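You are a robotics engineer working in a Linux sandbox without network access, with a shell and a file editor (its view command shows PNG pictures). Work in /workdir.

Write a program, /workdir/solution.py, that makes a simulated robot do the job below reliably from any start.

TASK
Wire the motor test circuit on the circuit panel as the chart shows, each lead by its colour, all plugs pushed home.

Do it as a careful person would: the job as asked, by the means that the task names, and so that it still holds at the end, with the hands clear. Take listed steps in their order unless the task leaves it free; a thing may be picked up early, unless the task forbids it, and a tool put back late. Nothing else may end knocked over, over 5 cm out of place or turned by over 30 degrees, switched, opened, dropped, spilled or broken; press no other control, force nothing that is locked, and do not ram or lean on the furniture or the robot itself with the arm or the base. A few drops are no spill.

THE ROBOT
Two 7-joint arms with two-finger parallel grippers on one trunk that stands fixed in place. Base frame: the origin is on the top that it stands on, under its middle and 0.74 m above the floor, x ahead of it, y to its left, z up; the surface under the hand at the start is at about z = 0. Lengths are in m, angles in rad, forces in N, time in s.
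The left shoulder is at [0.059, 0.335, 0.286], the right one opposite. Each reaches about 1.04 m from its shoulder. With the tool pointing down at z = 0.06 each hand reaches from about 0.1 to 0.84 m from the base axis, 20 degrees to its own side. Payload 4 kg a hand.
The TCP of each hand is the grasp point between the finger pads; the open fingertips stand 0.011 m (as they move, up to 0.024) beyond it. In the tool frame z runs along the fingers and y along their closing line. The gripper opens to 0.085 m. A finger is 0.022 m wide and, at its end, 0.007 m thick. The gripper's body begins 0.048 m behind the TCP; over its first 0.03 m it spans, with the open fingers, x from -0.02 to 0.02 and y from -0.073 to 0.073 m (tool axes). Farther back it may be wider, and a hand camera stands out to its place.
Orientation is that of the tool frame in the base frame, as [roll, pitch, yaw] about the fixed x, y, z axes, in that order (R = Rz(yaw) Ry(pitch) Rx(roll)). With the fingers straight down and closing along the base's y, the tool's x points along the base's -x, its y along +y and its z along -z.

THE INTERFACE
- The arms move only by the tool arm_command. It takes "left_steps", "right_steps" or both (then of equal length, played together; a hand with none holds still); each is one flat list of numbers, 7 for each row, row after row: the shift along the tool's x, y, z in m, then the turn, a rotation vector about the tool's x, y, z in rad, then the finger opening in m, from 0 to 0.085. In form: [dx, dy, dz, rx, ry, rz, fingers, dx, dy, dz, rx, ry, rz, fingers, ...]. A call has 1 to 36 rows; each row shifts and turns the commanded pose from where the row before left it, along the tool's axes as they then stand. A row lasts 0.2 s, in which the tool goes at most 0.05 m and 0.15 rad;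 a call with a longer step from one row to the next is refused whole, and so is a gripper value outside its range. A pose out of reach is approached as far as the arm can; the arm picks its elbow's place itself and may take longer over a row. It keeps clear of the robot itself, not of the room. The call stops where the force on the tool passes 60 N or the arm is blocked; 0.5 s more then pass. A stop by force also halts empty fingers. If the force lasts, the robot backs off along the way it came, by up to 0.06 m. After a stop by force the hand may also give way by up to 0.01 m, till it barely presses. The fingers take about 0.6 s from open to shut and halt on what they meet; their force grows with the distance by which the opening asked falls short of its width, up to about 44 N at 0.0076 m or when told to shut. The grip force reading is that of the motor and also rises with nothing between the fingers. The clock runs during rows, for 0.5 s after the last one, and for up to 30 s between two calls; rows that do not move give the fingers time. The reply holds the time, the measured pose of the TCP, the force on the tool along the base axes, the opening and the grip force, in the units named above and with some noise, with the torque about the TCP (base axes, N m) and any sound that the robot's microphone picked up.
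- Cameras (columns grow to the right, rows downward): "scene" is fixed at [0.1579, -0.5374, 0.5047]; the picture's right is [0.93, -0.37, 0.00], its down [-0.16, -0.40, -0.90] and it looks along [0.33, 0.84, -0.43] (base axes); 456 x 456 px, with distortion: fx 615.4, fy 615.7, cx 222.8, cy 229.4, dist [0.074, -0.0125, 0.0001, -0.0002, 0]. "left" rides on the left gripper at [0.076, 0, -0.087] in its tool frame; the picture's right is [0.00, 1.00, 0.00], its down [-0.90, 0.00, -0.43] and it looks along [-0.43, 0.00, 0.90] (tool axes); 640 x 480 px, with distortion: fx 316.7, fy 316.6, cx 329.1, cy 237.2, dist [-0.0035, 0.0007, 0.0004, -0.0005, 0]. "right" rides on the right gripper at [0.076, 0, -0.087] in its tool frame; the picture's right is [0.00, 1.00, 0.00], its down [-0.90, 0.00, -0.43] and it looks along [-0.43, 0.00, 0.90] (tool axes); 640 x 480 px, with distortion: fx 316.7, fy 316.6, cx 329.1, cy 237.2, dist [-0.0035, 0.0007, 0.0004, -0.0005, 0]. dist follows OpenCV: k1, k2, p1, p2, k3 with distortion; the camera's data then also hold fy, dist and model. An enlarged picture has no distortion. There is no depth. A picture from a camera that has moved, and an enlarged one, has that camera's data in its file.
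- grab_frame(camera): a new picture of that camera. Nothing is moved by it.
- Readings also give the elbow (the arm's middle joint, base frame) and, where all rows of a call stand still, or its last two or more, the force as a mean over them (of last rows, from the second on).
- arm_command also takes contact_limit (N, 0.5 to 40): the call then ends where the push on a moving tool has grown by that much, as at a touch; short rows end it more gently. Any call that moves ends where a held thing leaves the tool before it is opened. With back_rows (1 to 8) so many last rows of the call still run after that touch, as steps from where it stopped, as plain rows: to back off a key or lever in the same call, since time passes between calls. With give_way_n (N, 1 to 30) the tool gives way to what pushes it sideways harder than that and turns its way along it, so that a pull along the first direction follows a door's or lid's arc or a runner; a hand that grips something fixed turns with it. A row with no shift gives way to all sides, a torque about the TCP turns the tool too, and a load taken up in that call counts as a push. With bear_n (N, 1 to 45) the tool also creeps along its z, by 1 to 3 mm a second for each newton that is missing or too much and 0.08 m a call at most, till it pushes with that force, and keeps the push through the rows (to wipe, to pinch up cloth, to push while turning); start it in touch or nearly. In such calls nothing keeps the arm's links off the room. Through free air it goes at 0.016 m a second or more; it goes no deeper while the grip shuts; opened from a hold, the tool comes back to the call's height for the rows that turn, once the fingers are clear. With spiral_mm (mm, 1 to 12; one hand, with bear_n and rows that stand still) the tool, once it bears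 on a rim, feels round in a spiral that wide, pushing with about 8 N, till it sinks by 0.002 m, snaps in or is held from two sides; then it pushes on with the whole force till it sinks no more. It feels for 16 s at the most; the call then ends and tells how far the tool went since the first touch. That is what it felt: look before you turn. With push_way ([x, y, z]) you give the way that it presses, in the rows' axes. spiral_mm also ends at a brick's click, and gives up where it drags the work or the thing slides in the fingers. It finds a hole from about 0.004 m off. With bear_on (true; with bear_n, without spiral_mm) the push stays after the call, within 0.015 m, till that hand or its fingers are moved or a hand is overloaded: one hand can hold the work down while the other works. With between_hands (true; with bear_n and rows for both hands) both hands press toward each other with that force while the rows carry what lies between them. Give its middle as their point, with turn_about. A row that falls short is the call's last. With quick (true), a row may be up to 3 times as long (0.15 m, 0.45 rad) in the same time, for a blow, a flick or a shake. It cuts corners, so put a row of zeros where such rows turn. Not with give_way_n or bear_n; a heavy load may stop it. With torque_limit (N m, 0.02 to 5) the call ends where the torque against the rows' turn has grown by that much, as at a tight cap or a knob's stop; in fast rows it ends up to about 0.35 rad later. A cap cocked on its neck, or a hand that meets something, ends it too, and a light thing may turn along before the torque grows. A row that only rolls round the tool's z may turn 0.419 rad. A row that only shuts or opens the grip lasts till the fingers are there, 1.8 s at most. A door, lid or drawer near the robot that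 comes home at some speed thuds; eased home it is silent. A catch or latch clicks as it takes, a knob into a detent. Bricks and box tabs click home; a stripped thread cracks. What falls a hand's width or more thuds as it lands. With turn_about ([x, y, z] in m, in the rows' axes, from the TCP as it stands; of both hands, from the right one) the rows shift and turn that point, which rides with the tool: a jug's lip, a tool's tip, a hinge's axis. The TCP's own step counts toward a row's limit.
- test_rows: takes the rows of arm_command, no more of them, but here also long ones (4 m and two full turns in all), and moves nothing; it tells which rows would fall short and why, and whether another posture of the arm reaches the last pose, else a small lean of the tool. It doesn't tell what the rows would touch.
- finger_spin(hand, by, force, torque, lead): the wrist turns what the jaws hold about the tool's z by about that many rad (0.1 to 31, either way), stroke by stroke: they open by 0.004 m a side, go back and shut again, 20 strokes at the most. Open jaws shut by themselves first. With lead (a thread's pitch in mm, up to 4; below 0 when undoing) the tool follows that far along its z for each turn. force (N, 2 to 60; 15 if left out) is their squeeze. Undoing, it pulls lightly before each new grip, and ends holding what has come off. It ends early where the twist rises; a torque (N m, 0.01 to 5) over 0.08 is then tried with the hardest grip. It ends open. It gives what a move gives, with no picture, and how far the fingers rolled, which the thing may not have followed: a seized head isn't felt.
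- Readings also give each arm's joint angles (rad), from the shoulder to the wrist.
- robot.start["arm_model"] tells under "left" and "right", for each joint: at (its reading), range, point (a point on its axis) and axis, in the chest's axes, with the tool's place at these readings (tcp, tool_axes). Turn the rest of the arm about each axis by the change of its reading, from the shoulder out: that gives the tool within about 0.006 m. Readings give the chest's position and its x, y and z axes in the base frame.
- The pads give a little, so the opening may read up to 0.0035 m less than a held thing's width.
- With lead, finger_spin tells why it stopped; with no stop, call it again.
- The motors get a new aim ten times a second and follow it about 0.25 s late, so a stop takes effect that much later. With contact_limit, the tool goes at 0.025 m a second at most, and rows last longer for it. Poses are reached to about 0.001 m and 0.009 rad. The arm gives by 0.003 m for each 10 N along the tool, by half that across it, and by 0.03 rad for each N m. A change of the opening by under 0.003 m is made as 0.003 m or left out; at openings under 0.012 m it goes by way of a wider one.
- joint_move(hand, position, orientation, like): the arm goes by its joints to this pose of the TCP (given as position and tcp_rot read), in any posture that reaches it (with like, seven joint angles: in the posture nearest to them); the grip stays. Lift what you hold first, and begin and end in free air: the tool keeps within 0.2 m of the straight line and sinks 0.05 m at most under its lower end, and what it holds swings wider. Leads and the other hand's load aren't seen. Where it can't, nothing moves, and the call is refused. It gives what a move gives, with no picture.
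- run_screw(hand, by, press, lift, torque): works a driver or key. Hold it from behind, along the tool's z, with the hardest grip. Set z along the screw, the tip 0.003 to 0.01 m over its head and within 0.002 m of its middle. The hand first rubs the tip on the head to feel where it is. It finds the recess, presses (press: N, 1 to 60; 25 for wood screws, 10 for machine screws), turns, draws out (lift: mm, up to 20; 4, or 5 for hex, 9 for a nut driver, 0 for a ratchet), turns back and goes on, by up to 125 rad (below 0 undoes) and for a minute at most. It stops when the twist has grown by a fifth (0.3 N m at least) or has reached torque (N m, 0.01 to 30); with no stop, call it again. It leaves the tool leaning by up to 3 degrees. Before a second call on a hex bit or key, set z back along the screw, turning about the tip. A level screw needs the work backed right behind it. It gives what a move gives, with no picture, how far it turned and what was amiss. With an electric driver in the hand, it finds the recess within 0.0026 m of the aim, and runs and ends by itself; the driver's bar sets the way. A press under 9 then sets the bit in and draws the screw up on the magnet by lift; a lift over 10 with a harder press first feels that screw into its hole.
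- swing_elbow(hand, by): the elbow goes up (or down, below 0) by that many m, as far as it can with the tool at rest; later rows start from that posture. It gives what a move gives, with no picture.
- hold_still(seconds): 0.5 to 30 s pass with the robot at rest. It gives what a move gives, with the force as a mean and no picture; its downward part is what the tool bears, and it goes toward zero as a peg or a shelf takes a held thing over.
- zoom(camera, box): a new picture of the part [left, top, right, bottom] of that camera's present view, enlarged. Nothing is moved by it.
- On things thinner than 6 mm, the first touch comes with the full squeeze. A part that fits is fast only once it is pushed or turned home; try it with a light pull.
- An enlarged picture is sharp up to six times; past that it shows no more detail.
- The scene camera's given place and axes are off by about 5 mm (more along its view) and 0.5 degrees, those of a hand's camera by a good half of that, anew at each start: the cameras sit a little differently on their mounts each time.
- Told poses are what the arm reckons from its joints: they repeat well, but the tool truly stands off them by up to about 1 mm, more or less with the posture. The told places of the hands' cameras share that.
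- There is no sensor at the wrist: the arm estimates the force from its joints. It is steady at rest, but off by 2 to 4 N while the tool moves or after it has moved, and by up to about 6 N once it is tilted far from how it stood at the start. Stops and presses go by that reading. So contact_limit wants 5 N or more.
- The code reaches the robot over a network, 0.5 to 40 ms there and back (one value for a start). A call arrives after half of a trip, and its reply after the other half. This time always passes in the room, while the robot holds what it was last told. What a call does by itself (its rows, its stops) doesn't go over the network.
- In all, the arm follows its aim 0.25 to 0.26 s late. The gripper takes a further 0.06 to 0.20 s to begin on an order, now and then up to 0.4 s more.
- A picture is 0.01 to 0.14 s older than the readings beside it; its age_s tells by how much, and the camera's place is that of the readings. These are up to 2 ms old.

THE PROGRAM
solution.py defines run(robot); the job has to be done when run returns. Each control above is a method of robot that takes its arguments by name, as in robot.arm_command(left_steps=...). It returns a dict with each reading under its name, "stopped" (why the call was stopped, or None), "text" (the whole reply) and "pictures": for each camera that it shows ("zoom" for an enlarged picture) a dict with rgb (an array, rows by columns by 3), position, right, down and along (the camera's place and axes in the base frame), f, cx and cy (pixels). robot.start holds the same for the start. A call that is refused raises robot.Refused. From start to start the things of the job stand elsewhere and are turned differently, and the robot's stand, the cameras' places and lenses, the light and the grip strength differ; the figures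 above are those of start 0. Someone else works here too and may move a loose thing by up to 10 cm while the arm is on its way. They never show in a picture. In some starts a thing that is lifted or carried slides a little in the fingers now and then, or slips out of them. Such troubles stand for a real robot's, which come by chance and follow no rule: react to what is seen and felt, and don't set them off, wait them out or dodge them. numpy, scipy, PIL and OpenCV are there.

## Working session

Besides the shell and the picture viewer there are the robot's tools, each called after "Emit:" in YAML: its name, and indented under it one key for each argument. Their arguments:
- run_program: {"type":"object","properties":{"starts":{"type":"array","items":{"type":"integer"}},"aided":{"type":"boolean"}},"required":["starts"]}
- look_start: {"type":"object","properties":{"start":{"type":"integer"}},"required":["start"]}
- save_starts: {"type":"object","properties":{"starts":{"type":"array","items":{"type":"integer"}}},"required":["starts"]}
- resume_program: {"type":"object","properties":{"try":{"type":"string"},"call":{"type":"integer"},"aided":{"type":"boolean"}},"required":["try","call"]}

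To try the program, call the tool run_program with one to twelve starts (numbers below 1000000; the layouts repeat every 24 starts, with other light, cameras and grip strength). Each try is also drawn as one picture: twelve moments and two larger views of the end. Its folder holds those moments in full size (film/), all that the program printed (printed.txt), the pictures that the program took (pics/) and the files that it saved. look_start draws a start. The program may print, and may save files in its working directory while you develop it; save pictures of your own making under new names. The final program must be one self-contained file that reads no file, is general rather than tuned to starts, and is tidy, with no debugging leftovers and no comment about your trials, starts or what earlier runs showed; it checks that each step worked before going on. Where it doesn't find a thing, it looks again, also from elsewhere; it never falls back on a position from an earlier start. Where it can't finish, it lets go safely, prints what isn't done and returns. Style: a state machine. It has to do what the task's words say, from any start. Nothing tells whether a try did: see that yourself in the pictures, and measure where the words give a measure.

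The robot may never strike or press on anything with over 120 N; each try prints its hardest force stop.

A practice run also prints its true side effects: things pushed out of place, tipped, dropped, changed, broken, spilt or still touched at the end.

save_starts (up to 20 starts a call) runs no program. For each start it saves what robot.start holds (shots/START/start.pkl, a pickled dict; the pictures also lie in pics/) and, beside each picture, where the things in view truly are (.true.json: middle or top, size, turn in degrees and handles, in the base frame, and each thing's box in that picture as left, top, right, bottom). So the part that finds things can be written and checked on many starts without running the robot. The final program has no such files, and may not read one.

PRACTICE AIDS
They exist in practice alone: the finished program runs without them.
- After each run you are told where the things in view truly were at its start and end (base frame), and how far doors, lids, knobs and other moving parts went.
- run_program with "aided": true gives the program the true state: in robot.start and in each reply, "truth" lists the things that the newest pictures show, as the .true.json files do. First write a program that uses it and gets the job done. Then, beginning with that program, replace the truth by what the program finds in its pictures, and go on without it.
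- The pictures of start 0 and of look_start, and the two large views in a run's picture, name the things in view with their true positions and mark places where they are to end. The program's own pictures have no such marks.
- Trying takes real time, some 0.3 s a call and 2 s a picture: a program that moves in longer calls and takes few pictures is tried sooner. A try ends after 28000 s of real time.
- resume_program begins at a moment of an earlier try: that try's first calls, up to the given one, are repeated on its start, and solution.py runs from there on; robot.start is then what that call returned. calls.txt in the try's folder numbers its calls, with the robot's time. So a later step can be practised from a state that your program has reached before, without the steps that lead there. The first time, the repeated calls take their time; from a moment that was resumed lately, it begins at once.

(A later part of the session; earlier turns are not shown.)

```bash
cd /workdir; ls; cat build.sh; wc -l src/*.py; awk 'length>120' src/*.py | head; ls runs | tail -20
```

```text
build.sh
dev.py
exp1.py
exp2.py
exp3.py
exp4.py
exp5.py
exp6.py
exp7.py
exp8.py
exp9.py
expA.py
expB.py
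expC.py
expD.py
expE.py
lib0.py
pics
resume.py
runs
shots
solution.py
src
start0
tmp
#!/bin/bash
# build.sh [dev]
cd /workdir; python - "$@" <<'P'
import glob,sys
s='\n\n\n'.join(open(f).read().strip('\n') for f in sorted(glob.glob('src/*.py')))+'\n'
for extra in sys.argv[1:]: s+=open(extra+'.py').read()
open('solution.py','w').write(s); compile(s,'solution.py','exec'); print(s.count('\n'),'lines')
P
   183 src/a_geometry.py
   209 src/b_arm.py
   367 src/c_vision.py
   333 src/d_plugs.py
   413 src/e_rig.py
   274 src/f_plans.py
   802 src/g_job.py
  2581 total
038_start165
038_start167
039_start159
039_start164
040_start168
040_start169
040_start170
040_start172
040_start173
040_start178
040_start179
040_start180
040_start183
040_start188
040_start189
040_start191
041_start180
042_start180
043_start179
044_start179
```

```bash
cd /workdir; cat src/g_job.py
```

```text
# ---------------------------------------------------------------- the job

@dataclass
class Errand:
    """One plug on its way to a socket."""
    colour: str
    socket: str
    plug: Plug
    pinch: Pinch = None
    direct: bool = True
    layings: int = 0


class Job:
    """The state machine: each state is a method that gives the next state."""

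    MOST_STEPS, MOST_TROUBLES = 400, 40

    def __init__(self, robot):
        self.room = Room()
        self.rig = Rig(robot, self.room)
        self.planner = Planner(self.rig)
        self.wiring = None
        self.seated = []
        self.loose = {}
        self.surveyed = []
        self.views = []
        self.errand = None
        self.holder, self.held = None, None
        self.failed = []
        self.unchecked = []
        self.retaken = []

    def run(self):
        state, troubles = self.survey, 0
        for _ in range(self.MOST_STEPS):
            try:
                state = state()
            except (Trouble, ValueError, IndexError, cv2.error) as trouble:
                troubles += 1
                print(f"{state.__name__}: {trouble}")
                state = self.recover if self.wiring else state
            if state is None or troubles > self.MOST_TROUBLES:
                break
        self.finish()

    # ------------------------------------------------------------ what is known

    @property
    def standing(self):
        return [Plug(self.room.socket(name), -UP) for name in self.seated]

    def other_plugs(self, plug=None):
        return self.standing + [each for plugs in self.loose.values() for each in plugs if each is not plug]

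    def open_sockets(self, colour):
        return sorted((name for name in self.wiring[colour] if name not in self.seated),
                      key=lambda name: SOCKETS[name][0])

    def colour_of(self, socket):
        return next(colour for colour, ends in self.wiring.items() if socket in ends)

    def leash(self, colour):
        """The top of a lead's seated plug and how far the other plug may go from it."""
        for name in self.wiring[colour]:
            if name in self.seated:
                return self.room.socket(name) + PLUG_BODY * UP, LEASH
        return None

    @property
    def socket_points(self):
        return place(self.room.panel, SOCKET_POINTS)

    def check_hold(self):
        if not 0.004 < self.rig.width(self.holder) < 0.0155:
            raise Trouble(f"the {self.holder} hand does not hold the {self.errand.colour} plug")

    # ------------------------------------------------------------ getting to know the room

    def survey(self):
        """Find the walls and the panel, roughly, and the chart if it is in sight."""
        rig, room = self.rig, self.room
        for hand in OTHER:
            rig.grip(hand, NARROW)
        starts = {hand: rig.pose(hand) for hand in OTHER}
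        shifts = ((0, 0, 0), (-0.07, 0, -0.02), (0.06, -0.04, -0.02), (-0.07, -0.1, -0.02), (0, -0.1, -0.02),
                  (-0.05, -0.2, -0.01), (-0.07, 0.08, -0.01))
        for shift, hand in itertools.product(shifts, OTHER):
            if any(shift):
                found = rig.route(rig.stance(hand), shifted(starts[hand], shift), rig.stance(OTHER[hand]))
                if not found or shift[1 if hand == "left" else 0] > 0:
                    continue
                rig.move(hand, found[0])
            self.surveyed.append((hand, view := rig.look(hand)))
            if hand == "right" or any(shift):
                room.panel = search_panel(view) if room.panel is None else room.panel
                room.chart = search_chart(view) if room.chart is None else room.chart
            self.find_walls(hand)
            if room.panel is not None and len(room.walls) == 2:
                rig.duck("right")
                return self.seek_chart if room.chart is None else self.calibrate
        raise Trouble("the walls and the panel were not all found")

    def seek_chart(self):
        """Look for the chart beyond the panel, from high above and from several sides."""
        rig, room = self.rig, self.room
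        patch = grid((-0.05, 0.05), np.linspace(-0.15, 0.15, 4)).reshape(-1, 3)
        for hand, aside, turn in (("right", -0.05, 10), ("left", 0, -25), ("right", -0.2, 0), ("left", 0.15, -10)):
            if rig.take_view(hand, room.panel[:3, 3] + (0.25, aside, 0.13) + patch, heading(turn, 45), 0.45):
                room.chart = search_chart(rig.look(hand))
            if room.chart is not None:
                return self.calibrate
            rig.make_room(hand, room.panel[:3, 3])
        raise Trouble("the chart was not found")

    def survey_views(self):
        """The survey's views, with all that is known by now of the cameras' seats and of what hides things."""
        for hand, view in self.surveyed:
            view.pose = view.tool @ self.rig.mount[hand]
            view.screens += self.room.screens()
        return [view for _, view in self.surveyed]

    def find_walls(self, hand):
        """Look for the left wall in the left hand's newest view, and for the back wall in all views."""
        walls, newest = self.room.walls, self.surveyed[-1][1]
        if "left" not in walls and hand == "left":
            if wall := find_left_wall([newest], np.arange(86, 94.1, 0.5), (newest.eye[1] + 0.05, 1.0)):
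                walls["left"] = wall
        elif "left" in walls and "back" not in walls:
            if wall := find_back_wall(self.survey_views(), walls["left"], (0.55, 0.95)):
                walls["back"] = wall

    def refine_walls(self):
        walls, views, around = self.room.walls, self.survey_views(), np.array([-0.045, 0.045])
        facings = azimuth(walls["left"][0]) + np.arange(-1, 1.1, 0.25)
        walls["left"] = find_left_wall(views, facings, walls["left"][1] + around) or walls["left"]
        walls["back"] = find_back_wall(views, walls["left"], walls["back"][1] + around) or walls["back"]

    def calibrate(self):
        """Measure how the cameras sit on the hands, from several views of the sockets."""
        rig, room, sightings = self.rig, self.room, []
        for hand, tops in (("right", (180, 90, 0)), ("left", (90, 0, -90))):
            if np.linalg.norm(rig.pose(OTHER[hand])[:2, 3] - room.panel[:2, 3]) < 0.3:
                rig.make_room(OTHER[hand], room.panel[:3, 3])
            for top in tops:
                if rig.take_view(hand, self.socket_points, -UP, 0.27, heading(top)):
                    view = rig.look(hand, self.socket_points, 0.03)
                    pose = search_panel(view, room.panel)
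                    pose = search_panel(rig.look(hand)) if pose is None else pose
                    if pose is not None:
                        if gap(pose, room.panel)[0] > 0.02:
                            sightings.clear()
                        room.panel = pose
                        sightings.append((hand, view, panel_collars(view, pose)))
            rig.raise_elbow(hand)
        counts = [sum(np.isfinite(pixels).sum() // 2 for each, _, pixels in sightings if each == hand)
                  for hand in OTHER]
        if min(counts) < 14:
            raise Trouble("too few sockets were seen")
        mounts, panel, miss = calibrate(sightings, room.panel)
        if miss > 0.2 * MM:
            raise Trouble("the views of the panel disagree")
        rig.mount, room.panel = mounts, panel
        room.labels = photograph_labels([view for _, view, _ in sightings], panel)
        self.refine_walls()
        return self.read

    def read(self):
        """Read from the chart which lead joins which sockets."""
        rig, room = self.rig, self.room
        for hand, turn, down in (("left", -15, 45), ("right", 10, 45), ("right", 20, 30), ("left", -25, 30)):
            dots = place(room.chart @ CHART_FACE, DOT_POINTS)
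            corners = place(room.chart @ CHART_FACE, grid((-0.2, 0.2), (0.01, 0.25)).reshape(-1, 3))
            sight = heading(azimuth(room.chart[:3, 1]) + turn, down)
            if not rig.take_view(hand, np.vstack([dots, dots, corners]), sight, 0.34):
                rig.make_room(hand, dots.mean(0))
                continue
            view = rig.look(hand, corners, 0.02)
            if (chart := search_chart(view)) is not None:
                room.chart = chart
                view.screens = rig.camera(hand).screens
                self.wiring = read_chart(view, chart)
            if self.wiring:
                print("chart:", "; ".join(f"{colour} {a} to {b}" for colour, (a, b) in self.wiring.items()))
                return self.watch
            rig.make_room(hand, dots.mean(0))
        raise Trouble("the chart could not be read")

    # ------------------------------------------------------------ choosing a plug

    def zones(self):
        """Patches of the table to look over, the likeliest first."""
        x, y = self.room.panel[:2, 3]
        beside = (y + PANEL_HALF[0] + self.room.walls["left"][1]) / 2 - 0.03
        patch = grid(np.linspace(-1, 1, 5), np.linspace(-1, 1, 5)).reshape(-1, 3)
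        for middle, half in (((0.34, beside, 0), 0.17), ((x, y + 0.08, FACE), 0.14), ((0.22, beside, 0), 0.12),
                             ((0.5, beside, 0), 0.12), ((x, y - 0.1, FACE), 0.15), ((0.34, beside, 0), 0.1)):
            points = middle + half * patch
            yield points[(self.room.side_distance(points) > 0.02) & (self.room.ground_distance(points) > -MM)]

    def look_over(self, points):
        """Views of these points from both hands."""
        rig = self.rig
        sights = {"right": heading(75, 48), "left": heading(-60, 80)}
        for hand in OTHER:
            rig.unroll(hand, anywhere=True)
            rig.raise_elbow(hand)
        stuck = [hand for hand in OTHER if not rig.take_view(hand, points, sights[hand], 0.38)]
        for hand in stuck:
            if not rig.take_view(hand, points, sights[hand], 0.34) and rig.wriggle(hand):
                rig.take_view(hand, points, sights[hand], 0.38)
        self.relocate_panel(*sorted(OTHER, key=lambda hand: -rig.camera(hand).shows(self.socket_points).sum()))
        views = [rig.look(hand, points, 0.05) for hand in OTHER]
        for hand in OTHER:
            rig.unroll(hand, anywhere=True)
        return views

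    def relocate_panel(self, *hands):
        """Measure the panel's pose anew with the first of these hands' cameras that shows it; gives that view."""
        hands = [hand for hand in hands if self.rig.camera(hand).shows(self.socket_points).sum() > 1]
        for points, hand in itertools.product((self.socket_points, None), hands):
            view = self.rig.look(hand, points, 0.03)
            if (pose := locate_panel(view, self.room.panel, self.room.labels)) is not None:
                self.room.panel = pose
                return view
        return None

    def find_panel(self, busy):
        """Measure the panel's pose with a busy hand's camera, else with the other hand's; gives that view."""
        if view := self.relocate_panel(busy):
            return view
        free = OTHER[busy]
        sight = heading(azimuth(self.room.panel[:3, 3] - self.rig.pose(free)[:3, 3]), 60)
        self.rig.take_view(free, self.socket_points, sight, 0.3)
        return self.relocate_panel(free)

    def watch(self):
        """Find the loose plugs and choose the next one; a lead that is begun comes first."""
        if "pop" in self.rig.heard:
            self.unchecked = sorted({*self.unchecked, *self.seated})
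            self.rig.heard.remove("pop")
        if self.unchecked:
            return self.inspect
        if len(self.seated) == 2 * len(self.wiring):
            return None
        begun = [name for name in self.seated if self.open_sockets(self.colour_of(name))]
        urgent = [name for name in begun if self.retaken.count(name) < 3]
        for points in self.zones():
            self.views = self.look_over(points)
            self.loose = {colour: find_plugs(self.views, colour, self.room, self.standing)[:count]
                          for colour in self.wiring if (count := len(self.open_sockets(colour)))}
            self.errand = self.choose([self.colour_of(name) for name in urgent] or list(self.loose))
            if self.errand:
                return self.approach
        if urgent:
            self.errand = Errand(self.colour_of(urgent[0]), urgent[0], Plug(self.room.socket(urgent[0]), -UP))
            return self.unplug
        self.unchecked = [name for colour in self.wiring for name in self.open_sockets(colour)]
        self.failed.clear()
        self.retaken.clear()
        raise Trouble("no plug was found that a hand can take")

    def crowding(self, colour, plug):
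        """How much of other leads lies on and beside a plug's sleeve."""
        aside = unit(np.cross(plug.axis, UP))
        points = plug.at(np.arange(-0.016, 0.03, 0.002))[:, None] + np.outer(np.arange(-7, 8) * 0.002, aside)
        return self.views[0].sample(self.views[0].foreign(colour), points).mean()

    def choose(self, colours):
        """An errand for one of these leads: straight to a socket if that can be done, else to a better place.

        A lead that spans the panel comes last, as its cord will lie over other sockets.
        """
        def cost(colour, plug):
            span = np.linalg.norm(np.subtract(*(SOCKETS[name] for name in self.wiring[colour])))
            return (np.linalg.norm(plug.middle - self.room.panel[:3, 3]) + 2 * self.crowding(colour, plug)
                    - 0.3 * plug.match + 0.15 * len(self.failures_near(plug)) + 0.6 * (span > 0.15))

        plugs = sorted(((colour, plug) for colour in colours for plug in self.loose[colour]),
                       key=lambda pair: cost(*pair))
        for margin, direct in itertools.product((0, -0.003, -0.008), (True, False)):
            for colour, plug in plugs:
                socket = self.open_sockets(colour)[0]
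                if pinch := self.find_pinch(colour, socket, plug, direct, margin):
                    return Errand(colour, socket, plug, pinch, direct)
        return None

    def failures_near(self, plug):
        return [pinch for each, pinch in self.failed if np.linalg.norm(each.middle - plug.middle) < 0.015]

    def grip_on(self, plug, pinch, margin=-1.0):
        """The tool's pose for a pinch, stepped aside from a plug that lies close by.

        None unless the gripper keeps this margin to the other plugs on its last way there.
        """
        if (grip := pinch.pose(plug, self.room)) is None:
            return None
        best, others = None, self.other_plugs(plug)
        for aside in (0, 2, -2, 4, -4):
            pose = grip @ motion((0, aside * MM, 0))
            if (free := plug_clearance([pose, pose @ motion(-0.012 * UP)], others)) > margin:
                best, margin = pose, free + 0.1 * MM
            if free >= MM:
                break
        return best

    def find_pinch(self, colour, socket, plug, direct, margin):
        rig, failed, tries = self.rig, self.failures_near(plug), {hand: 0 for hand in OTHER}
< truncated lines 309-504 >
            rig.move(hand, path)
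            self.check_hold()
            if not (view := self.find_panel(hand)):
                avoided.append(camera)
                continue
            if np.linalg.norm(self.room.socket(errand.socket) - socket) > 0.01:
                continue
            self.view_from_side(misses + pushes)
            if not self.measure_held(hand, misses + pushes > 1):
                misses += 1
                continue
            if not rig.trace(rig.stance(hand), chain(rig.pose(hand), self.over_socket(0, camera)), None):
                continue
            if cord := strokes < 4 and self.cord_in_way(view, pushes > 0):
                self.push_aside(camera, *cord, turned=strokes == 2)
                strokes += 1
                continue
            if pushes:
                self.push_aside(camera, heading(camera + 90 + 90 * pushes), 0, turned=False)
            self.unchecked = [errand.socket]
            entered = self.feel_in(camera)
            cord = entered and snags < 5 and self.cord_under_sleeve()
            forces = (16, 21, 26, 32) if pushes else (16, 21, 26)
            if entered and not cord and self.push_home(forces) and (self.held_height < 0.0027 or pushes > 1):
                return self.let_stand
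            self.draw_out()
            if (snags if cord else pushes) > 0:
                avoided.append(camera)
            if cord:
                self.push_aside(camera, *cord, turned=snags == 2)
                snags += 1
            else:
                pushes += 1
        self.failed.append((errand.plug, errand.pinch))
        raise Trouble(f"the {errand.colour} plug did not go into {errand.socket}")

    def over_socket(self, height, camera):
        return self.planner.upright(self.held, self.errand.socket, height, camera)

    @property
    def held_height(self):
        return place(self.rig.pose(self.holder), self.held.front)[2] - FACE

    def cord_in_way(self, view, suspected):
        """Where a cord lies across the errand's socket; unless one is suspected, the free hand has to see it too."""
        socket = self.room.socket(self.errand.socket)
        if not (cord := cord_across([view], socket)):
            return None
        second = self.rig.look(OTHER[self.holder], socket[None], 0.03)
        if second.shows(socket + 0.012 * LIES[:24]).all():
            return cord_across([view, second], socket)
        return cord if suspected else None

    def cord_under_sleeve(self):
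        """Where a cord runs so close to the held plug's pin that the sleeve would come down on it."""
        plug = self.held.moved(self.rig.pose(self.holder))
        return cord_at_pin([self.rig.look(hand, plug.ends[:1], 0.03) for hand in OTHER], plug)

    def push_aside(self, camera, way, distance, turned):
        """Let the pin push a cord off the socket: the way that has more room, or else, if turned, the other."""
        rig, hand = self.rig, self.holder
        onward, back = (self.planner.stroke(self.held, self.errand.socket, camera, sign * way, sign * distance,
                                            self.standing) for sign in (1, -1))
        stroke = onward if (len(onward) + 2 * distance / MM + 2 > len(back)) != turned else back
        if stroke:
            rig.line(hand, shifted(stroke[0], 0.006 * UP), 0.015)
            rig.play(hand, stroke, contact_limit=8)
            rig.line(hand, shifted(rig.pose(hand), 0.012 * UP), 0.006)

    def feel_in(self, camera):
        """Feel for the hole with light touches of the pin; tells whether the pin went in."""
        rig, hand = self.rig, self.holder
        above, inside = self.over_socket(PIN + 0.004, camera), self.over_socket(PIN - 0.005, camera)
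        rig.line(hand, above, 0.015)
        for offset in place(on_table(0, 0, np.radians(camera)), PROBES):
            start = shifted(above, offset)
            if self.held_height < PIN + 0.003:
                rig.move(hand, chain(rig.pose(hand), shifted(rig.pose(hand), 0.004 * UP), start, pace=0.005))
            rig.trim(hand, start)
            rig.play(hand, sweep(start, shifted(inside, offset), 0.002), contact_limit=7)
            if not PIN - 0.0018 < self.held_height < PIN + 0.0025:
                return self.held_height < PIN
        return False

    def push_home(self, forces=(16, 21, 26, 32)):
        """Press the held plug down, harder each time, till it is heard to snap in; tells whether it did.

        The hand gives way sideways, so that the pin does not jam. The snap comes a little
        before the plug is right down, so one more push may follow.
        """
        rig, still, way = self.rig, [np.zeros(6)] * 8, self.held.axis.tolist()
        rig.heard.discard("snap")
        for force in forces:
            rig.command(self.holder, still, bear_n=force, push_way=way, give_way_n=2)
            self.check_hold()
            if "snap" in rig.heard or not -0.005 < self.held_height < PIN - 0.0018:
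                break
        rig.command(self.holder, still, bear_n=2, push_way=way)
        if "snap" in rig.heard and self.held_height > 0.7 * MM:
            rig.command(self.holder, still + still[:4], bear_n=max(force, 22), push_way=way, give_way_n=2)
            rig.command(self.holder, still, bear_n=2, push_way=way)
        return "snap" in rig.heard

    def draw_out(self):
        """Draw the held plug up out of its socket; if the panel comes along, it is set down again."""
        rig, hand, pose, panel = self.rig, self.holder, self.rig.pose(self.holder), self.room.panel
        rig.line(hand, shifted(pose, 0.022 * UP), 0.005)
        if rig.force(hand)[2] < -4.5 and (not self.relocate_panel(hand) or gap(self.room.panel, panel)[0] > 0.002):
            rig.play(hand, sweep(rig.pose(hand), pose, 0.003))
            raise Trouble(f"the plug sticks in {self.errand.socket}")
        rig.line(hand, shifted(pose, 0.07 * UP), 0.015)
        self.check_hold()
        self.unchecked = []
        rig.heard.discard("pop")

    def let_stand(self):
        """Let go of a plug that is home; after the last one, all are to be checked."""
        self.seated.append(self.errand.socket)
        self.unchecked = list(self.seated) if len(self.seated) == 2 * len(self.wiring) else []
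        print(f"{self.errand.colour} plug is in {self.errand.socket}")
        self.release()
        return self.watch

    def release(self):
        """Open the holding hand and draw it back, away from the cord and up out of its reach."""
        rig, hand = self.rig, self.holder
        rig.grip(hand, NARROW)
        self.holder = self.held = None
        pose = rig.pose(hand)
        path = chain(pose, pose @ motion((0.004, 0, -0.03)), raised(pose @ motion((0.02, 0, -0.08))), pace=0.02)
        if rig.trace(rig.stance(hand), path, rig.stance(OTHER[hand])):
            rig.move(hand, path)
        rig.back_off(hand)
        rig.rise(hand)

    def lay_down(self):
        """Put the held plug down at a place where it is easy to take."""
        rig, errand, hand = self.rig, self.errand, self.holder
        errand.layings += 1
        found = errand.layings < 3 and self.with_room(
            hand, rig.pose(hand)[:3, 3], lambda arm, other: self.planner.laying(
                arm, self.held, other, self.other_plugs(errand.plug), self.leash(errand.colour),
                [plug for plug, _ in self.failed]))
        if found:
            path, pose = found
            rig.move(hand, path)
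            near = shifted(pose, 0.01 * UP)
            rig.play(hand, sweep(rig.pose(hand), near, 0.005) + sweep(near, pose, 0.002), contact_limit=8)
            if gap(rig.pose(hand), pose)[0] > 0.025:
                self.failed.append((self.held.moved(pose), None))
                raise Trouble("the hand met something on its way down")
        else:
            self.sink(hand)
        self.release()
        return self.watch

    def sink(self, hand):
        """Lower the held plug as far as there is room under the hand."""
        rig, stance = self.rig, self.rig.stance(hand)
        for depth in np.arange(self.held.moved(stance.pose).ends[:, 2].min() - 0.004, 0.01, -0.008):
            path = sweep(stance.pose, shifted(stance.pose, -depth * UP), 0.005)
            if plug_clearance(path, self.standing) > 0.004 and rig.trace(stance, path, rig.stance(OTHER[hand])):
                rig.play(hand, path, contact_limit=7)
                return

    def free_hands(self):
        """Draw both hands back; they open, unless one still holds a plug that is not in a socket."""
        rig = self.rig
        if self.holder and (rig.width(self.holder) < 0.003 or self.unchecked):
            self.holder = self.held = None
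        for hand in sorted(OTHER, key=lambda each: each == self.holder):
            if hand != self.holder:
                rig.grip(hand, NARROW)
            rig.back_off(hand)

    def recover(self):
        """Free the hands after a step has failed.

        A plug that is still held is to be put down; on the spot, if the panel has been drawn along.
        """
        self.free_hands()
        if not self.holder:
            return self.watch
        before = self.room.panel
        self.find_panel(self.holder)
        if gap(self.room.panel, before)[0] > 0.02:
            self.errand.layings = 2
        return self.lay_down

    # ------------------------------------------------------------ plugs that stand in sockets

    def take_standing(self, hands):
        """Shut one of these hands on the errand's plug where it stands, from a new side each time."""
        rig, errand = self.rig, self.errand
        self.held = Plug(np.array([0.003, 0, FINGERTIP + 0.012]), heading(0, -75))
        self.retaken.append(errand.socket)
        first = 135 * self.retaken.count(errand.socket)
        for hand, camera in itertools.product(hands, range(first, first + 360, 45)):
            grip = self.over_socket(errand.plug.front[2] - FACE, camera)
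            others = [plug for plug in self.standing if np.linalg.norm(plug.front - errand.plug.front) > 0.015]
            if plug_clearance([grip], others) > 0.002 and self.planner.reach_down(rig.stance(hand), grip, None):
                if found := self.with_room(hand, errand.plug.front,
                                           lambda arm, other: self.planner.reach_down(arm, grip, other)):
                    break
        else:
            raise Trouble(f"the plug in {errand.socket} cannot be reached")
        rig.move(hand, found[0])
        if self.relocate_panel(hand):
            grip = self.over_socket(errand.plug.front[2] - FACE, camera)
        rig.line(hand, grip, 0.005, contact_limit=8)
        self.unchecked = [errand.socket]
        rig.grip(hand, 0)
        if not 0.008 < rig.width(hand) < 0.0128:
            raise Trouble(f"the fingers did not shut on the plug in {errand.socket} alone")
        self.holder = hand

    def unplug(self):
        """Take a lead's first plug out again and draw the lead aside, as its other plug cannot be taken."""
        self.take_standing(["left"])
        self.draw_out()
        self.seated.remove(self.errand.socket)
        self.failed.clear()
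        self.rig.make_room(self.holder, self.room.panel[:3, 3])
        self.check_hold()
        return self.lay_down

    # ------------------------------------------------------------ the end

    def inspect(self):
        """Look whether plugs stand in the sockets that are still to be checked, and are home.

        Each place is looked at till two views show a plug there, one shows it empty, or three
        more show no plug than show one. A plug that has snapped in and stays hidden counts as home.
        """
        rig, room = self.rig, self.room
        heights, misses = {name: [] for name in self.unchecked}, dict.fromkeys(self.unchecked, 0)

        def is_gone(name, lead):
            return misses[name] >= len(heights[name]) + lead

        def is_home(name):
            return name in self.seated and not is_gone(name, 2) and min(heights[name], default=0) < 0.0055

        for hand, turn, down in (("right", 35, 45), ("left", -45, 45), ("right", 80, 42), ("left", -80, 42),
                                 ("right", 0, 50), ("left", 0, 50)):
            doubtful = [name for name in self.unchecked if not is_gone(name, 3)
                        and (len(heights[name]) < 2 or name in self.seated and not is_home(name))]
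            if not doubtful:
                break
            points = np.array([room.socket(name) + height * UP for name in doubtful for height in (0.003, 0.03)])
            sight = heading(azimuth(room.panel[:3, 1]) + turn, down)
            rig.make_room(OTHER[hand], room.panel[:3, 3])
            if not rig.take_view(hand, points, sight, 0.28) or not self.relocate_panel(hand):
                continue
            for name in doubtful:
                view = rig.look(hand, Plug(room.socket(name), -UP).ends, 0.015)
                height, match = standing_height(view, self.colour_of(name), room.socket(name))
                if match > 0.4:
                    heights[name].append(height)
                elif np.isfinite(find_discs(view, room.panel, [SOCKETS[name]], COLLAR)).all():
                    misses[name] += 3
                elif match < 0.2:
                    misses[name] += 1
        self.seated = [name for name in self.seated if name not in self.unchecked or is_home(name)]
        self.unchecked = [name for name in self.unchecked
                          if name not in self.seated and len(heights[name]) > misses[name]]
        if not self.unchecked:
            return self.watch
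        name = self.unchecked[0]
        self.errand = Errand(self.colour_of(name), name, Plug(room.socket(name) + min(heights[name]) * UP, -UP))
        return self.press

    def press(self):
        """Take a plug that stands in its socket without being home, and push it down or put it in anew."""
        self.take_standing(["right", "left"])
        if self.push_home():
            return self.let_stand
        self.draw_out()
        return self.insert

    def finish(self):
        """Leave the hands empty and clear, and tell what is not done."""
        for step in (self.free_hands, self.lay_down, self.release):
            if self.room.panel is not None and (self.holder or step == self.free_hands):
                try:
                    step()
                except Trouble as trouble:
                    print(f"finish: {trouble}")
        missing = [f"{colour} plug in {name}" for colour in self.wiring or () for name in self.open_sockets(colour)]
        missing += [f"check of {name}" for name in self.unchecked]
        if not self.wiring:
            print("not done: the chart was not read, and no lead is wired")
        else:
            print(f"not done: {', '.join(missing)}" if missing else "done: all plugs are home")


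def run(robot):
    Job(robot).run()
```

```bash
cd /workdir; cp -r src tmp/src_v10; ./build.sh dev; cat dev.py | head -80
```

```text
2736 lines


# ---- development only
import time as _time, pickle as _pickle
np.set_printoptions(precision=3, suppress=True, linewidth=200)
_truth = {}
def _true_plug(job, colour, plug):
    T = [t for t in _truth.get('t') or [] if t['name'] == colour + ' plug']
    if not T: return ''
    t = min(T, key=lambda t: np.linalg.norm(plug.at(0.0095) - t['centre']))
    return 'err %s tilt %.0f/%s' % (((plug.at(0.0095) - t['centre']) * 1000).round(1), np.degrees(np.arcsin(abs(plug.axis[2]))), t.get('tilt'))
class _Spy:
    def __init__(s, robot): s.r = robot; s.n = 0; s.start = robot.start; s.Refused = robot.Refused
    def __getattr__(s, k):
        f = getattr(s.r, k)
        def g(**kw):
            s.n += 1; r = f(**kw)
            if r.get('truth') is not None: _truth['t'] = r['truth']
            if r.get('stopped') or 'heard' in r.get('text', ''):
                t = r['text']
                if 'blocked' in (r.get('stopped') or ''): _log('  joints', r['left_joint angles'], r['right_joint angles'], r['left_elbow'], r['right_elbow'])
                _log('  #%d %s: %s %s' % (s.n, k, (r.get('stopped') or '')[:60], [l[:70] for l in t.split('\n') if 'heard' in l or 'since' in l]))
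            return r
        return g
_lines = []
def _log(*a):
    _lines.append(' '.join(str(x) for x in a)); open('log.txt', 'a').write(_lines[-1] + '\n')
_print = print
def print(*a):
    _log('>>', *a)
    if not str(a[0]).startswith('chart') and ' plug is in ' not in str(a[0]): _print(str(a[0])[:110])
def _wrap(name):
    f = getattr(Job, name)
    def g(self, *a):
        rig = self.rig; t0 = _time.process_time()
        _log('%s #%d t=%.0f' % (name.upper(), rig.robot.n, rig.reading['t']))
        _pickle.dump(_state(self, name), open('state_%d.pkl' % rig.robot.n, 'wb'))
        try: return f(self, *a)
        finally:
            if name == 'approach' and self.errand:
                e = self.errand; _log('  ', e.plug.front, 'az %.0f el %.0f m %.2f' % (azimuth(e.plug.axis), np.degrees(np.arcsin(e.plug.axis[2])), e.plug.match), _true_plug(self, e.colour, e.plug))
            if name == 'pick': _log('   w %.1f' % (rig.width(self.errand.pinch.hand) * 1000))
            if name == 'watch' and self.errand and self.errand.pinch:
                e = self.errand; _log('  ', e.colour, e.socket, e.plug.front, 'az %.0f el %.0f m %.2f' % (azimuth(e.plug.axis), np.degrees(np.arcsin(e.plug.axis[2])), e.plug.match), tuple(e.pinch.__dict__.values()), e.direct, {c[0]: len(p) for c, p in self.loose.items()})
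            if _time.process_time() - t0 > 6: _log('   cpu %.0f' % (_time.process_time() - t0))
    g.__name__ = name; setattr(Job, name, g)
def _flat(x):
    if isinstance(x, (Plug, Pinch, Errand, Room)): return ('@', type(x).__name__, {k: _flat(v) for k, v in x.__dict__.items()})
    if isinstance(x, dict): return {k: _flat(v) for k, v in x.items()}
    if isinstance(x, list): return [_flat(v) for v in x]
    if isinstance(x, tuple): return tuple(_flat(v) for v in x)
    return x
def _unflat(x):
    if isinstance(x, tuple) and len(x) == 3 and isinstance(x[0], str) and x[0] == '@': return globals()[x[1]](**{k: _unflat(v) for k, v in x[2].items()})
    if isinstance(x, dict): return {k: _unflat(v) for k, v in x.items()}
    if isinstance(x, list): return [_unflat(v) for v in x]
    if isinstance(x, tuple): return tuple(_unflat(v) for v in x)
    return x
def _state(job, name):
    rig = job.rig
    return _flat(dict(job={k: v for k, v in job.__dict__.items() if k not in ('rig', 'planner', 'views', 'survey', 'surveyed')}, mount=rig.mount, opening=rig.opening, state=name, n=rig.robot.n, model=rig.robot.start['arm_model'], reading={k: v for k, v in rig.reading.items() if k not in ('pictures', 'truth')}))
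for _n in 'survey seek_chart calibrate read watch approach pick shove hand_over insert let_stand lay_down recover inspect press unplug'.split(): _wrap(_n)
def _after(cls, name, say):
    f = getattr(cls, name) if cls else globals()[name]
    def g(*a, **k):
        r = f(*a, **k); say(r, *a); return r
    setattr(cls, name, g) if cls else globals().__setitem__(name, g)
_mh = Job.measure_held
def _measure(self, first, *a):
    b = self.held; p = _mh(self, first, *a); h = self.held
    if not p: _log('   held not seen'); return p
    _log('   held', (h.front * 1000).round(1)[::2], 'ang %.0f' % np.degrees(np.arctan2(h.axis[0], h.axis[2])), 'moved', ((h.front - b.front) * 1000).round(1)[::2], '%.0f' % angle_between(h.axis, b.axis), 'm %.2f' % p.match, 'w %.1f' % (self.rig.width(self.holder) * 1000), _true_plug(self, self.errand.colour, p)); return p
Job.measure_held = _measure
_after(None, 'calibrate', lambda r, *a: _log('   cal rms %.3f' % (r[2] * 1000), [int(np.isfinite(p).sum() // 2) for _, _, p in a[0]]))
_after(Job, 'refine_walls', lambda r, s: _log('   walls %.3f %.3f' % (s.room.walls['back'][1], s.room.walls['left'][1])))
_after(None, 'standing_height', lambda r, v, c, *a: _log('   stands', c, '%.1f/%.2f' % (r[0] * 1000, r[1])))
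_after(Job, 'relocate_panel', lambda r, s, *a: _log('   panel' + '?' * (not r), (s.room.panel[:2, 3] * 1000).round(1), '%.1f' % azimuth(s.room.panel[:3, 0])))
_after(Job, 'feel_in', lambda r, s, c: _log('   feel', r, 'cam %.0f' % c))
_after(Job, 'cord_in_way', lambda r, *a: r and _log('   cord', r))
_after(Job, 'cord_under_sleeve', lambda r, s, *a: (_log('   sleeve', r, '#%d' % s.rig.robot.n), _pickle.dump((s.rig.robot.n, _flat(s.held.moved(s.rig.pose(s.holder)))), open('sleeves.pkl', 'ab'))))
```

```bash
cd /workdir; sed -n 305,507p src/g_job.py
```

```text
        return best

    def find_pinch(self, colour, socket, plug, direct, margin):
        rig, failed, tries = self.rig, self.failures_near(plug), {hand: 0 for hand in OTHER}
        if len(failed) >= 5 or direct and sum(pinch.bite == BITE for pinch in filter(None, failed)) >= 2:
            return None
        aside = functools.cache(lambda hand: (rig.way_out(hand, plug.front) or (None, rig.stance(hand)))[1])
        for pinch in pinches(plug, direct):
            if pinch in failed or tries[pinch.hand] >= 8:
                continue
            grip, stance = self.grip_on(plug, pinch, margin), rig.stance(pinch.hand)
            if grip is None or not self.planner.reach_down(stance, grip, None):
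                continue
            tries[pinch.hand] += 1
            taker = rig.stance(OTHER[pinch.hand])
            found = (self.planner.reach_down(stance, grip, taker)
                     or self.planner.reach_down(stance, grip, taker := aside(taker.hand)))
            if found and (not direct or self.planner.meeting(found[1], between_jaws(plug.moved(inverse(grip))),
                                                             taker, socket, self.standing, self.leash(colour))):
                return pinch
        return None

    # ------------------------------------------------------------ moving a plug

    def with_room(self, hand, point, plan):
        """What plan, a function of both arms' stances, gives; the other hand makes room if need be."""
        rig = self.rig
        if not (found := plan(rig.stance(hand), rig.stance(OTHER[hand]))):
            rig.make_room(OTHER[hand], point)
            if not (found := plan(rig.stance(hand), rig.stance(OTHER[hand]))):
                rig.raise_elbow(hand)
                found = plan(rig.stance(hand), rig.stance(OTHER[hand]))
        return found

    def look_closely(self, hand, colour, seen):
        """The plug under a hand, measured anew; if it is doubtful, the hand looks from a second place."""
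        rig, room, pose = self.rig, self.room, self.rig.pose(hand)
        views = [rig.look(hand, seen.ends, 0.02), *self.views]
        plug = find_again(views, colour, room, self.standing, seen)
        if plug and plug.match > 0.42 and in_stereo(views, plug):
            return plug
        for shift in ((-0.03, 0.045, -0.01), (-0.03, -0.045, -0.01), (-0.055, 0, -0.01)):
            path = chain(pose, pose @ motion(shift), pose, pace=0.02)
            if rig.trace(rig.stance(hand), path, rig.stance(OTHER[hand])):
                rig.line(hand, pose @ motion(shift), 0.02)
                views[1:] = [rig.look(hand, seen.ends, 0.02)]
                rig.line(hand, pose, 0.02)
                return find_again(views, colour, room, self.standing, seen) or plug
        return plug

    def approach(self):
        """Go over the chosen plug and look at it closely; choose anew if it lies otherwise."""
        rig = self.rig
        for _ in range(3):
            errand, seen = self.errand, self.errand.plug
            hand, grip = errand.pinch.hand, self.grip_on(seen, errand.pinch)
            self.failed.append((seen, errand.pinch))
            found = self.with_room(hand, seen.front, lambda arm, other: self.planner.reach_down(arm, grip, other))
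            if not found:
                raise Trouble("the way to the plug is not free")
            rig.move(hand, found[0])
            if not (plug := self.look_closely(hand, errand.colour, seen)):
                self.failed += [(seen, None)] * 2
                raise Trouble(f"the {errand.colour} plug is not where it was seen")
            errand.plug = plug
            self.loose[errand.colour] = [plug] + [
                each for each in self.loose[errand.colour]
                if each is not seen and np.linalg.norm(each.middle - plug.middle) > 0.009]
            if plug.offset(seen) > 0.015:
                self.failed.pop()
            elif (grip := self.grip_on(plug, errand.pinch)) is not None and self.with_room(
                    hand, plug.front, lambda arm, other: rig.trace(arm, chain(arm.pose, grip), other)):
                return self.pick
            rig.back_off(hand)
            self.errand = self.choose([errand.colour])
            if not self.errand:
                break
        raise Trouble("no grip was found for the plug")

    def pick(self):
        """Take the plug under the hand and lift it."""
        rig, errand, hand = self.rig, self.errand, self.errand.pinch.hand
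        grip = self.grip_on(errand.plug, errand.pinch)
        rig.line(hand, grip @ motion(-0.016 * UP), 0.005, contact_limit=10)
        if rig.play(hand, sweep(rig.pose(hand), grip, 0.004), contact_limit=8):
            rig.line(hand, rig.pose(hand) @ motion(-1.5 * MM * UP))
        if place(inverse(grip), rig.pose(hand)[:3, 3])[2] < -0.0045:
            return self.shove
        held = between_jaws(errand.plug.moved(inverse(rig.pose(hand))))
        rig.grip(hand, 0)
        if not 0.004 < rig.width(hand) < 0.0128:
            return self.shove
        self.holder, self.held = hand, held
        rig.move(hand, chain(rig.pose(hand), grip @ HOVER, raised(grip @ HOVER), pace=0.02))
        self.check_hold()
        return self.hand_over if errand.direct and rig.width(hand) > 0.0085 else self.lay_down

    def shove(self):
        """The fingers did not get the plug alone; if another lies against it, push it back along its length."""
        rig, plug, pinch, hand = self.rig, self.errand.plug, self.errand.pinch, self.errand.pinch.hand
        rig.grip(hand, NARROW)
        rig.line(hand, pinch.pose(plug, self.room) @ HOVER, 0.02)
        if (away := free_side(rig.look(hand, plug.ends, 0.02), plug)) is None:
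            raise Trouble(f"the fingers did not shut on the {self.errand.colour} plug alone")
        stroke = self.planner.shoving(rig.stance(hand), pinch, plug, away, rig.stance(OTHER[hand]), self.standing)
        if not stroke:
            raise Trouble("two plugs lie together, with no room to part them")
        rig.grip(hand, 0)
        rig.move(hand, chain(rig.pose(hand), stroke[0] @ HOVER, stroke[0] @ motion(-0.016 * UP), pace=0.02))
        rig.line(hand, stroke[0], 0.004, contact_limit=8)
        rig.play(hand, stroke[1:], contact_limit=7)
        rig.line(hand, rig.pose(hand) @ HOVER, 0.02)
        return self.recover

    def measure_held(self, first, lenient):
        """Where the held plug is, trusting the first hand's camera most; None if it is not seen.

        A plug that is about to go into a socket has to show its pin if it seems to have slid.
        """
        rig, pose, colour = self.rig, self.rig.pose(self.holder), self.errand.colour
        expected = self.held.moved(pose)
        views = [rig.look(hand, expected.ends, 0.012) for hand in (first, OTHER[first])]
        plug = refit_plug(views, colour, expected, pose[:3, 1], lenient)
        if plug and first == self.holder:
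            plug = along_pin(views[1], colour, plug, pose[:3, 1]) or (plug if plug.offset(expected) < 0.004 else None)
        if plug:
            self.held = between_jaws(plug.moved(inverse(pose)))
        return plug

    def view_from_side(self, attempt):
        """Let the free hand's camera see the held plug about along the line of the jaws, anew at each attempt."""
        rig, pose, hand = self.rig, self.rig.pose(self.holder), OTHER[self.holder]
        side = pose[:3, 1] * np.sign(pose[:3, 1] @ (pose[:3, 3] - rig.pose(hand)[:3, 3]))
        turn, down = ((0, 35), (25, 45), (-25, 28))[attempt % 3]
        watched = self.held.moved(pose).at(np.linspace(-0.04, 0.005, 6))
        if not rig.take_view(hand, watched, sight := heading(azimuth(side) + turn, down), 0.25):
            rig.make_room(hand, pose[:3, 3])
            rig.take_view(hand, watched, sight, 0.25)

    def takeover_grip(self, twist, plug):
        """The taker's path to just behind the held plug, and its grip; or None."""
        rig, giver = self.rig, self.rig.stance(self.holder)
        taker = rig.stance(OTHER[self.holder])
        for lean in (20, 15, 10, 4):
            if (grip := Takeover(twist, lean).pose(self.held)) is not None:
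                grip = shifted(giver.pose @ grip, plug.front - place(giver.pose, self.held.front))
                path = chain(taker.pose, grip @ APPROACH, grip @ motion((0.004, 0, -0.012)), pace=0.02)
                if rig.trace(taker, path + [grip], giver):
                    return path, grip
        return None

    def hand_over(self):
        """Pass the plug to the other hand, which takes it from behind."""
        rig, errand, giver, taker = self.rig, self.errand, self.holder, OTHER[self.holder]
        twists = []
        if self.leash(errand.colour):
            rig.rise(taker)
        for attempt in range(4):
            takeovers = [each for each in TAKEOVERS + STRAIGHT_TAKEOVERS if each.twist not in twists]
            meeting = self.with_room(giver, rig.pose(giver)[:3, 3], lambda arm, other: self.planner.meeting(
                arm, self.held, other, errand.socket, self.standing, self.leash(errand.colour), takeovers))
            if not meeting:
                raise Trouble("the hands cannot meet")
            rig.move(giver, meeting.path)
            self.check_hold()
            if not rig.go(taker, rig.pose(giver) @ meeting.takeover.pose(self.held) @ APPROACH):
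                continue
            if not (plug := self.measure_held(taker, attempt > 0)):
                twists.append(meeting.takeover.twist)
            elif found := self.takeover_grip(meeting.takeover.twist, plug):
                break
            rig.back_off(taker)
        else:
            raise Trouble(f"the {errand.colour} plug is not offered well")
        path, grip = found
        rig.move(taker, path)
        rig.line(taker, grip, 0.004, contact_limit=9)
        rig.trim(taker, grip)
        held = between_jaws(plug.moved(inverse(rig.pose(taker))))
        rig.grip(taker, 0)
        if not 0.007 < rig.width(taker) < 0.0135:
            raise Trouble(f"the {taker} hand missed the plug")
        self.holder, self.held = taker, held
        rig.grip(giver, NARROW)
        rig.line(giver, rig.pose(giver) @ HOVER, 0.02)
        self.check_hold()
        self.failed.pop()
        return self.insert

    def insert(self):
        """Carry the plug over its socket, clear that of cords, push the plug home and let it go."""
        rig, errand, hand = self.rig, self.errand, self.holder
        avoided, strokes, snags, pushes, misses = [], 0, 0, 0, 0
        for _ in range(14):
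            socket = self.room.socket(errand.socket)
            found = self.with_room(hand, socket, lambda arm, other: self.planner.insertion(
                arm, self.held, errand.socket, self.standing, other, self.leash(errand.colour), avoided))
            if not found or pushes > 3 or misses > 4:
                break
            path, camera = found
            rig.move(hand, path)
            self.check_hold()
            if not (view := self.find_panel(hand)):
```

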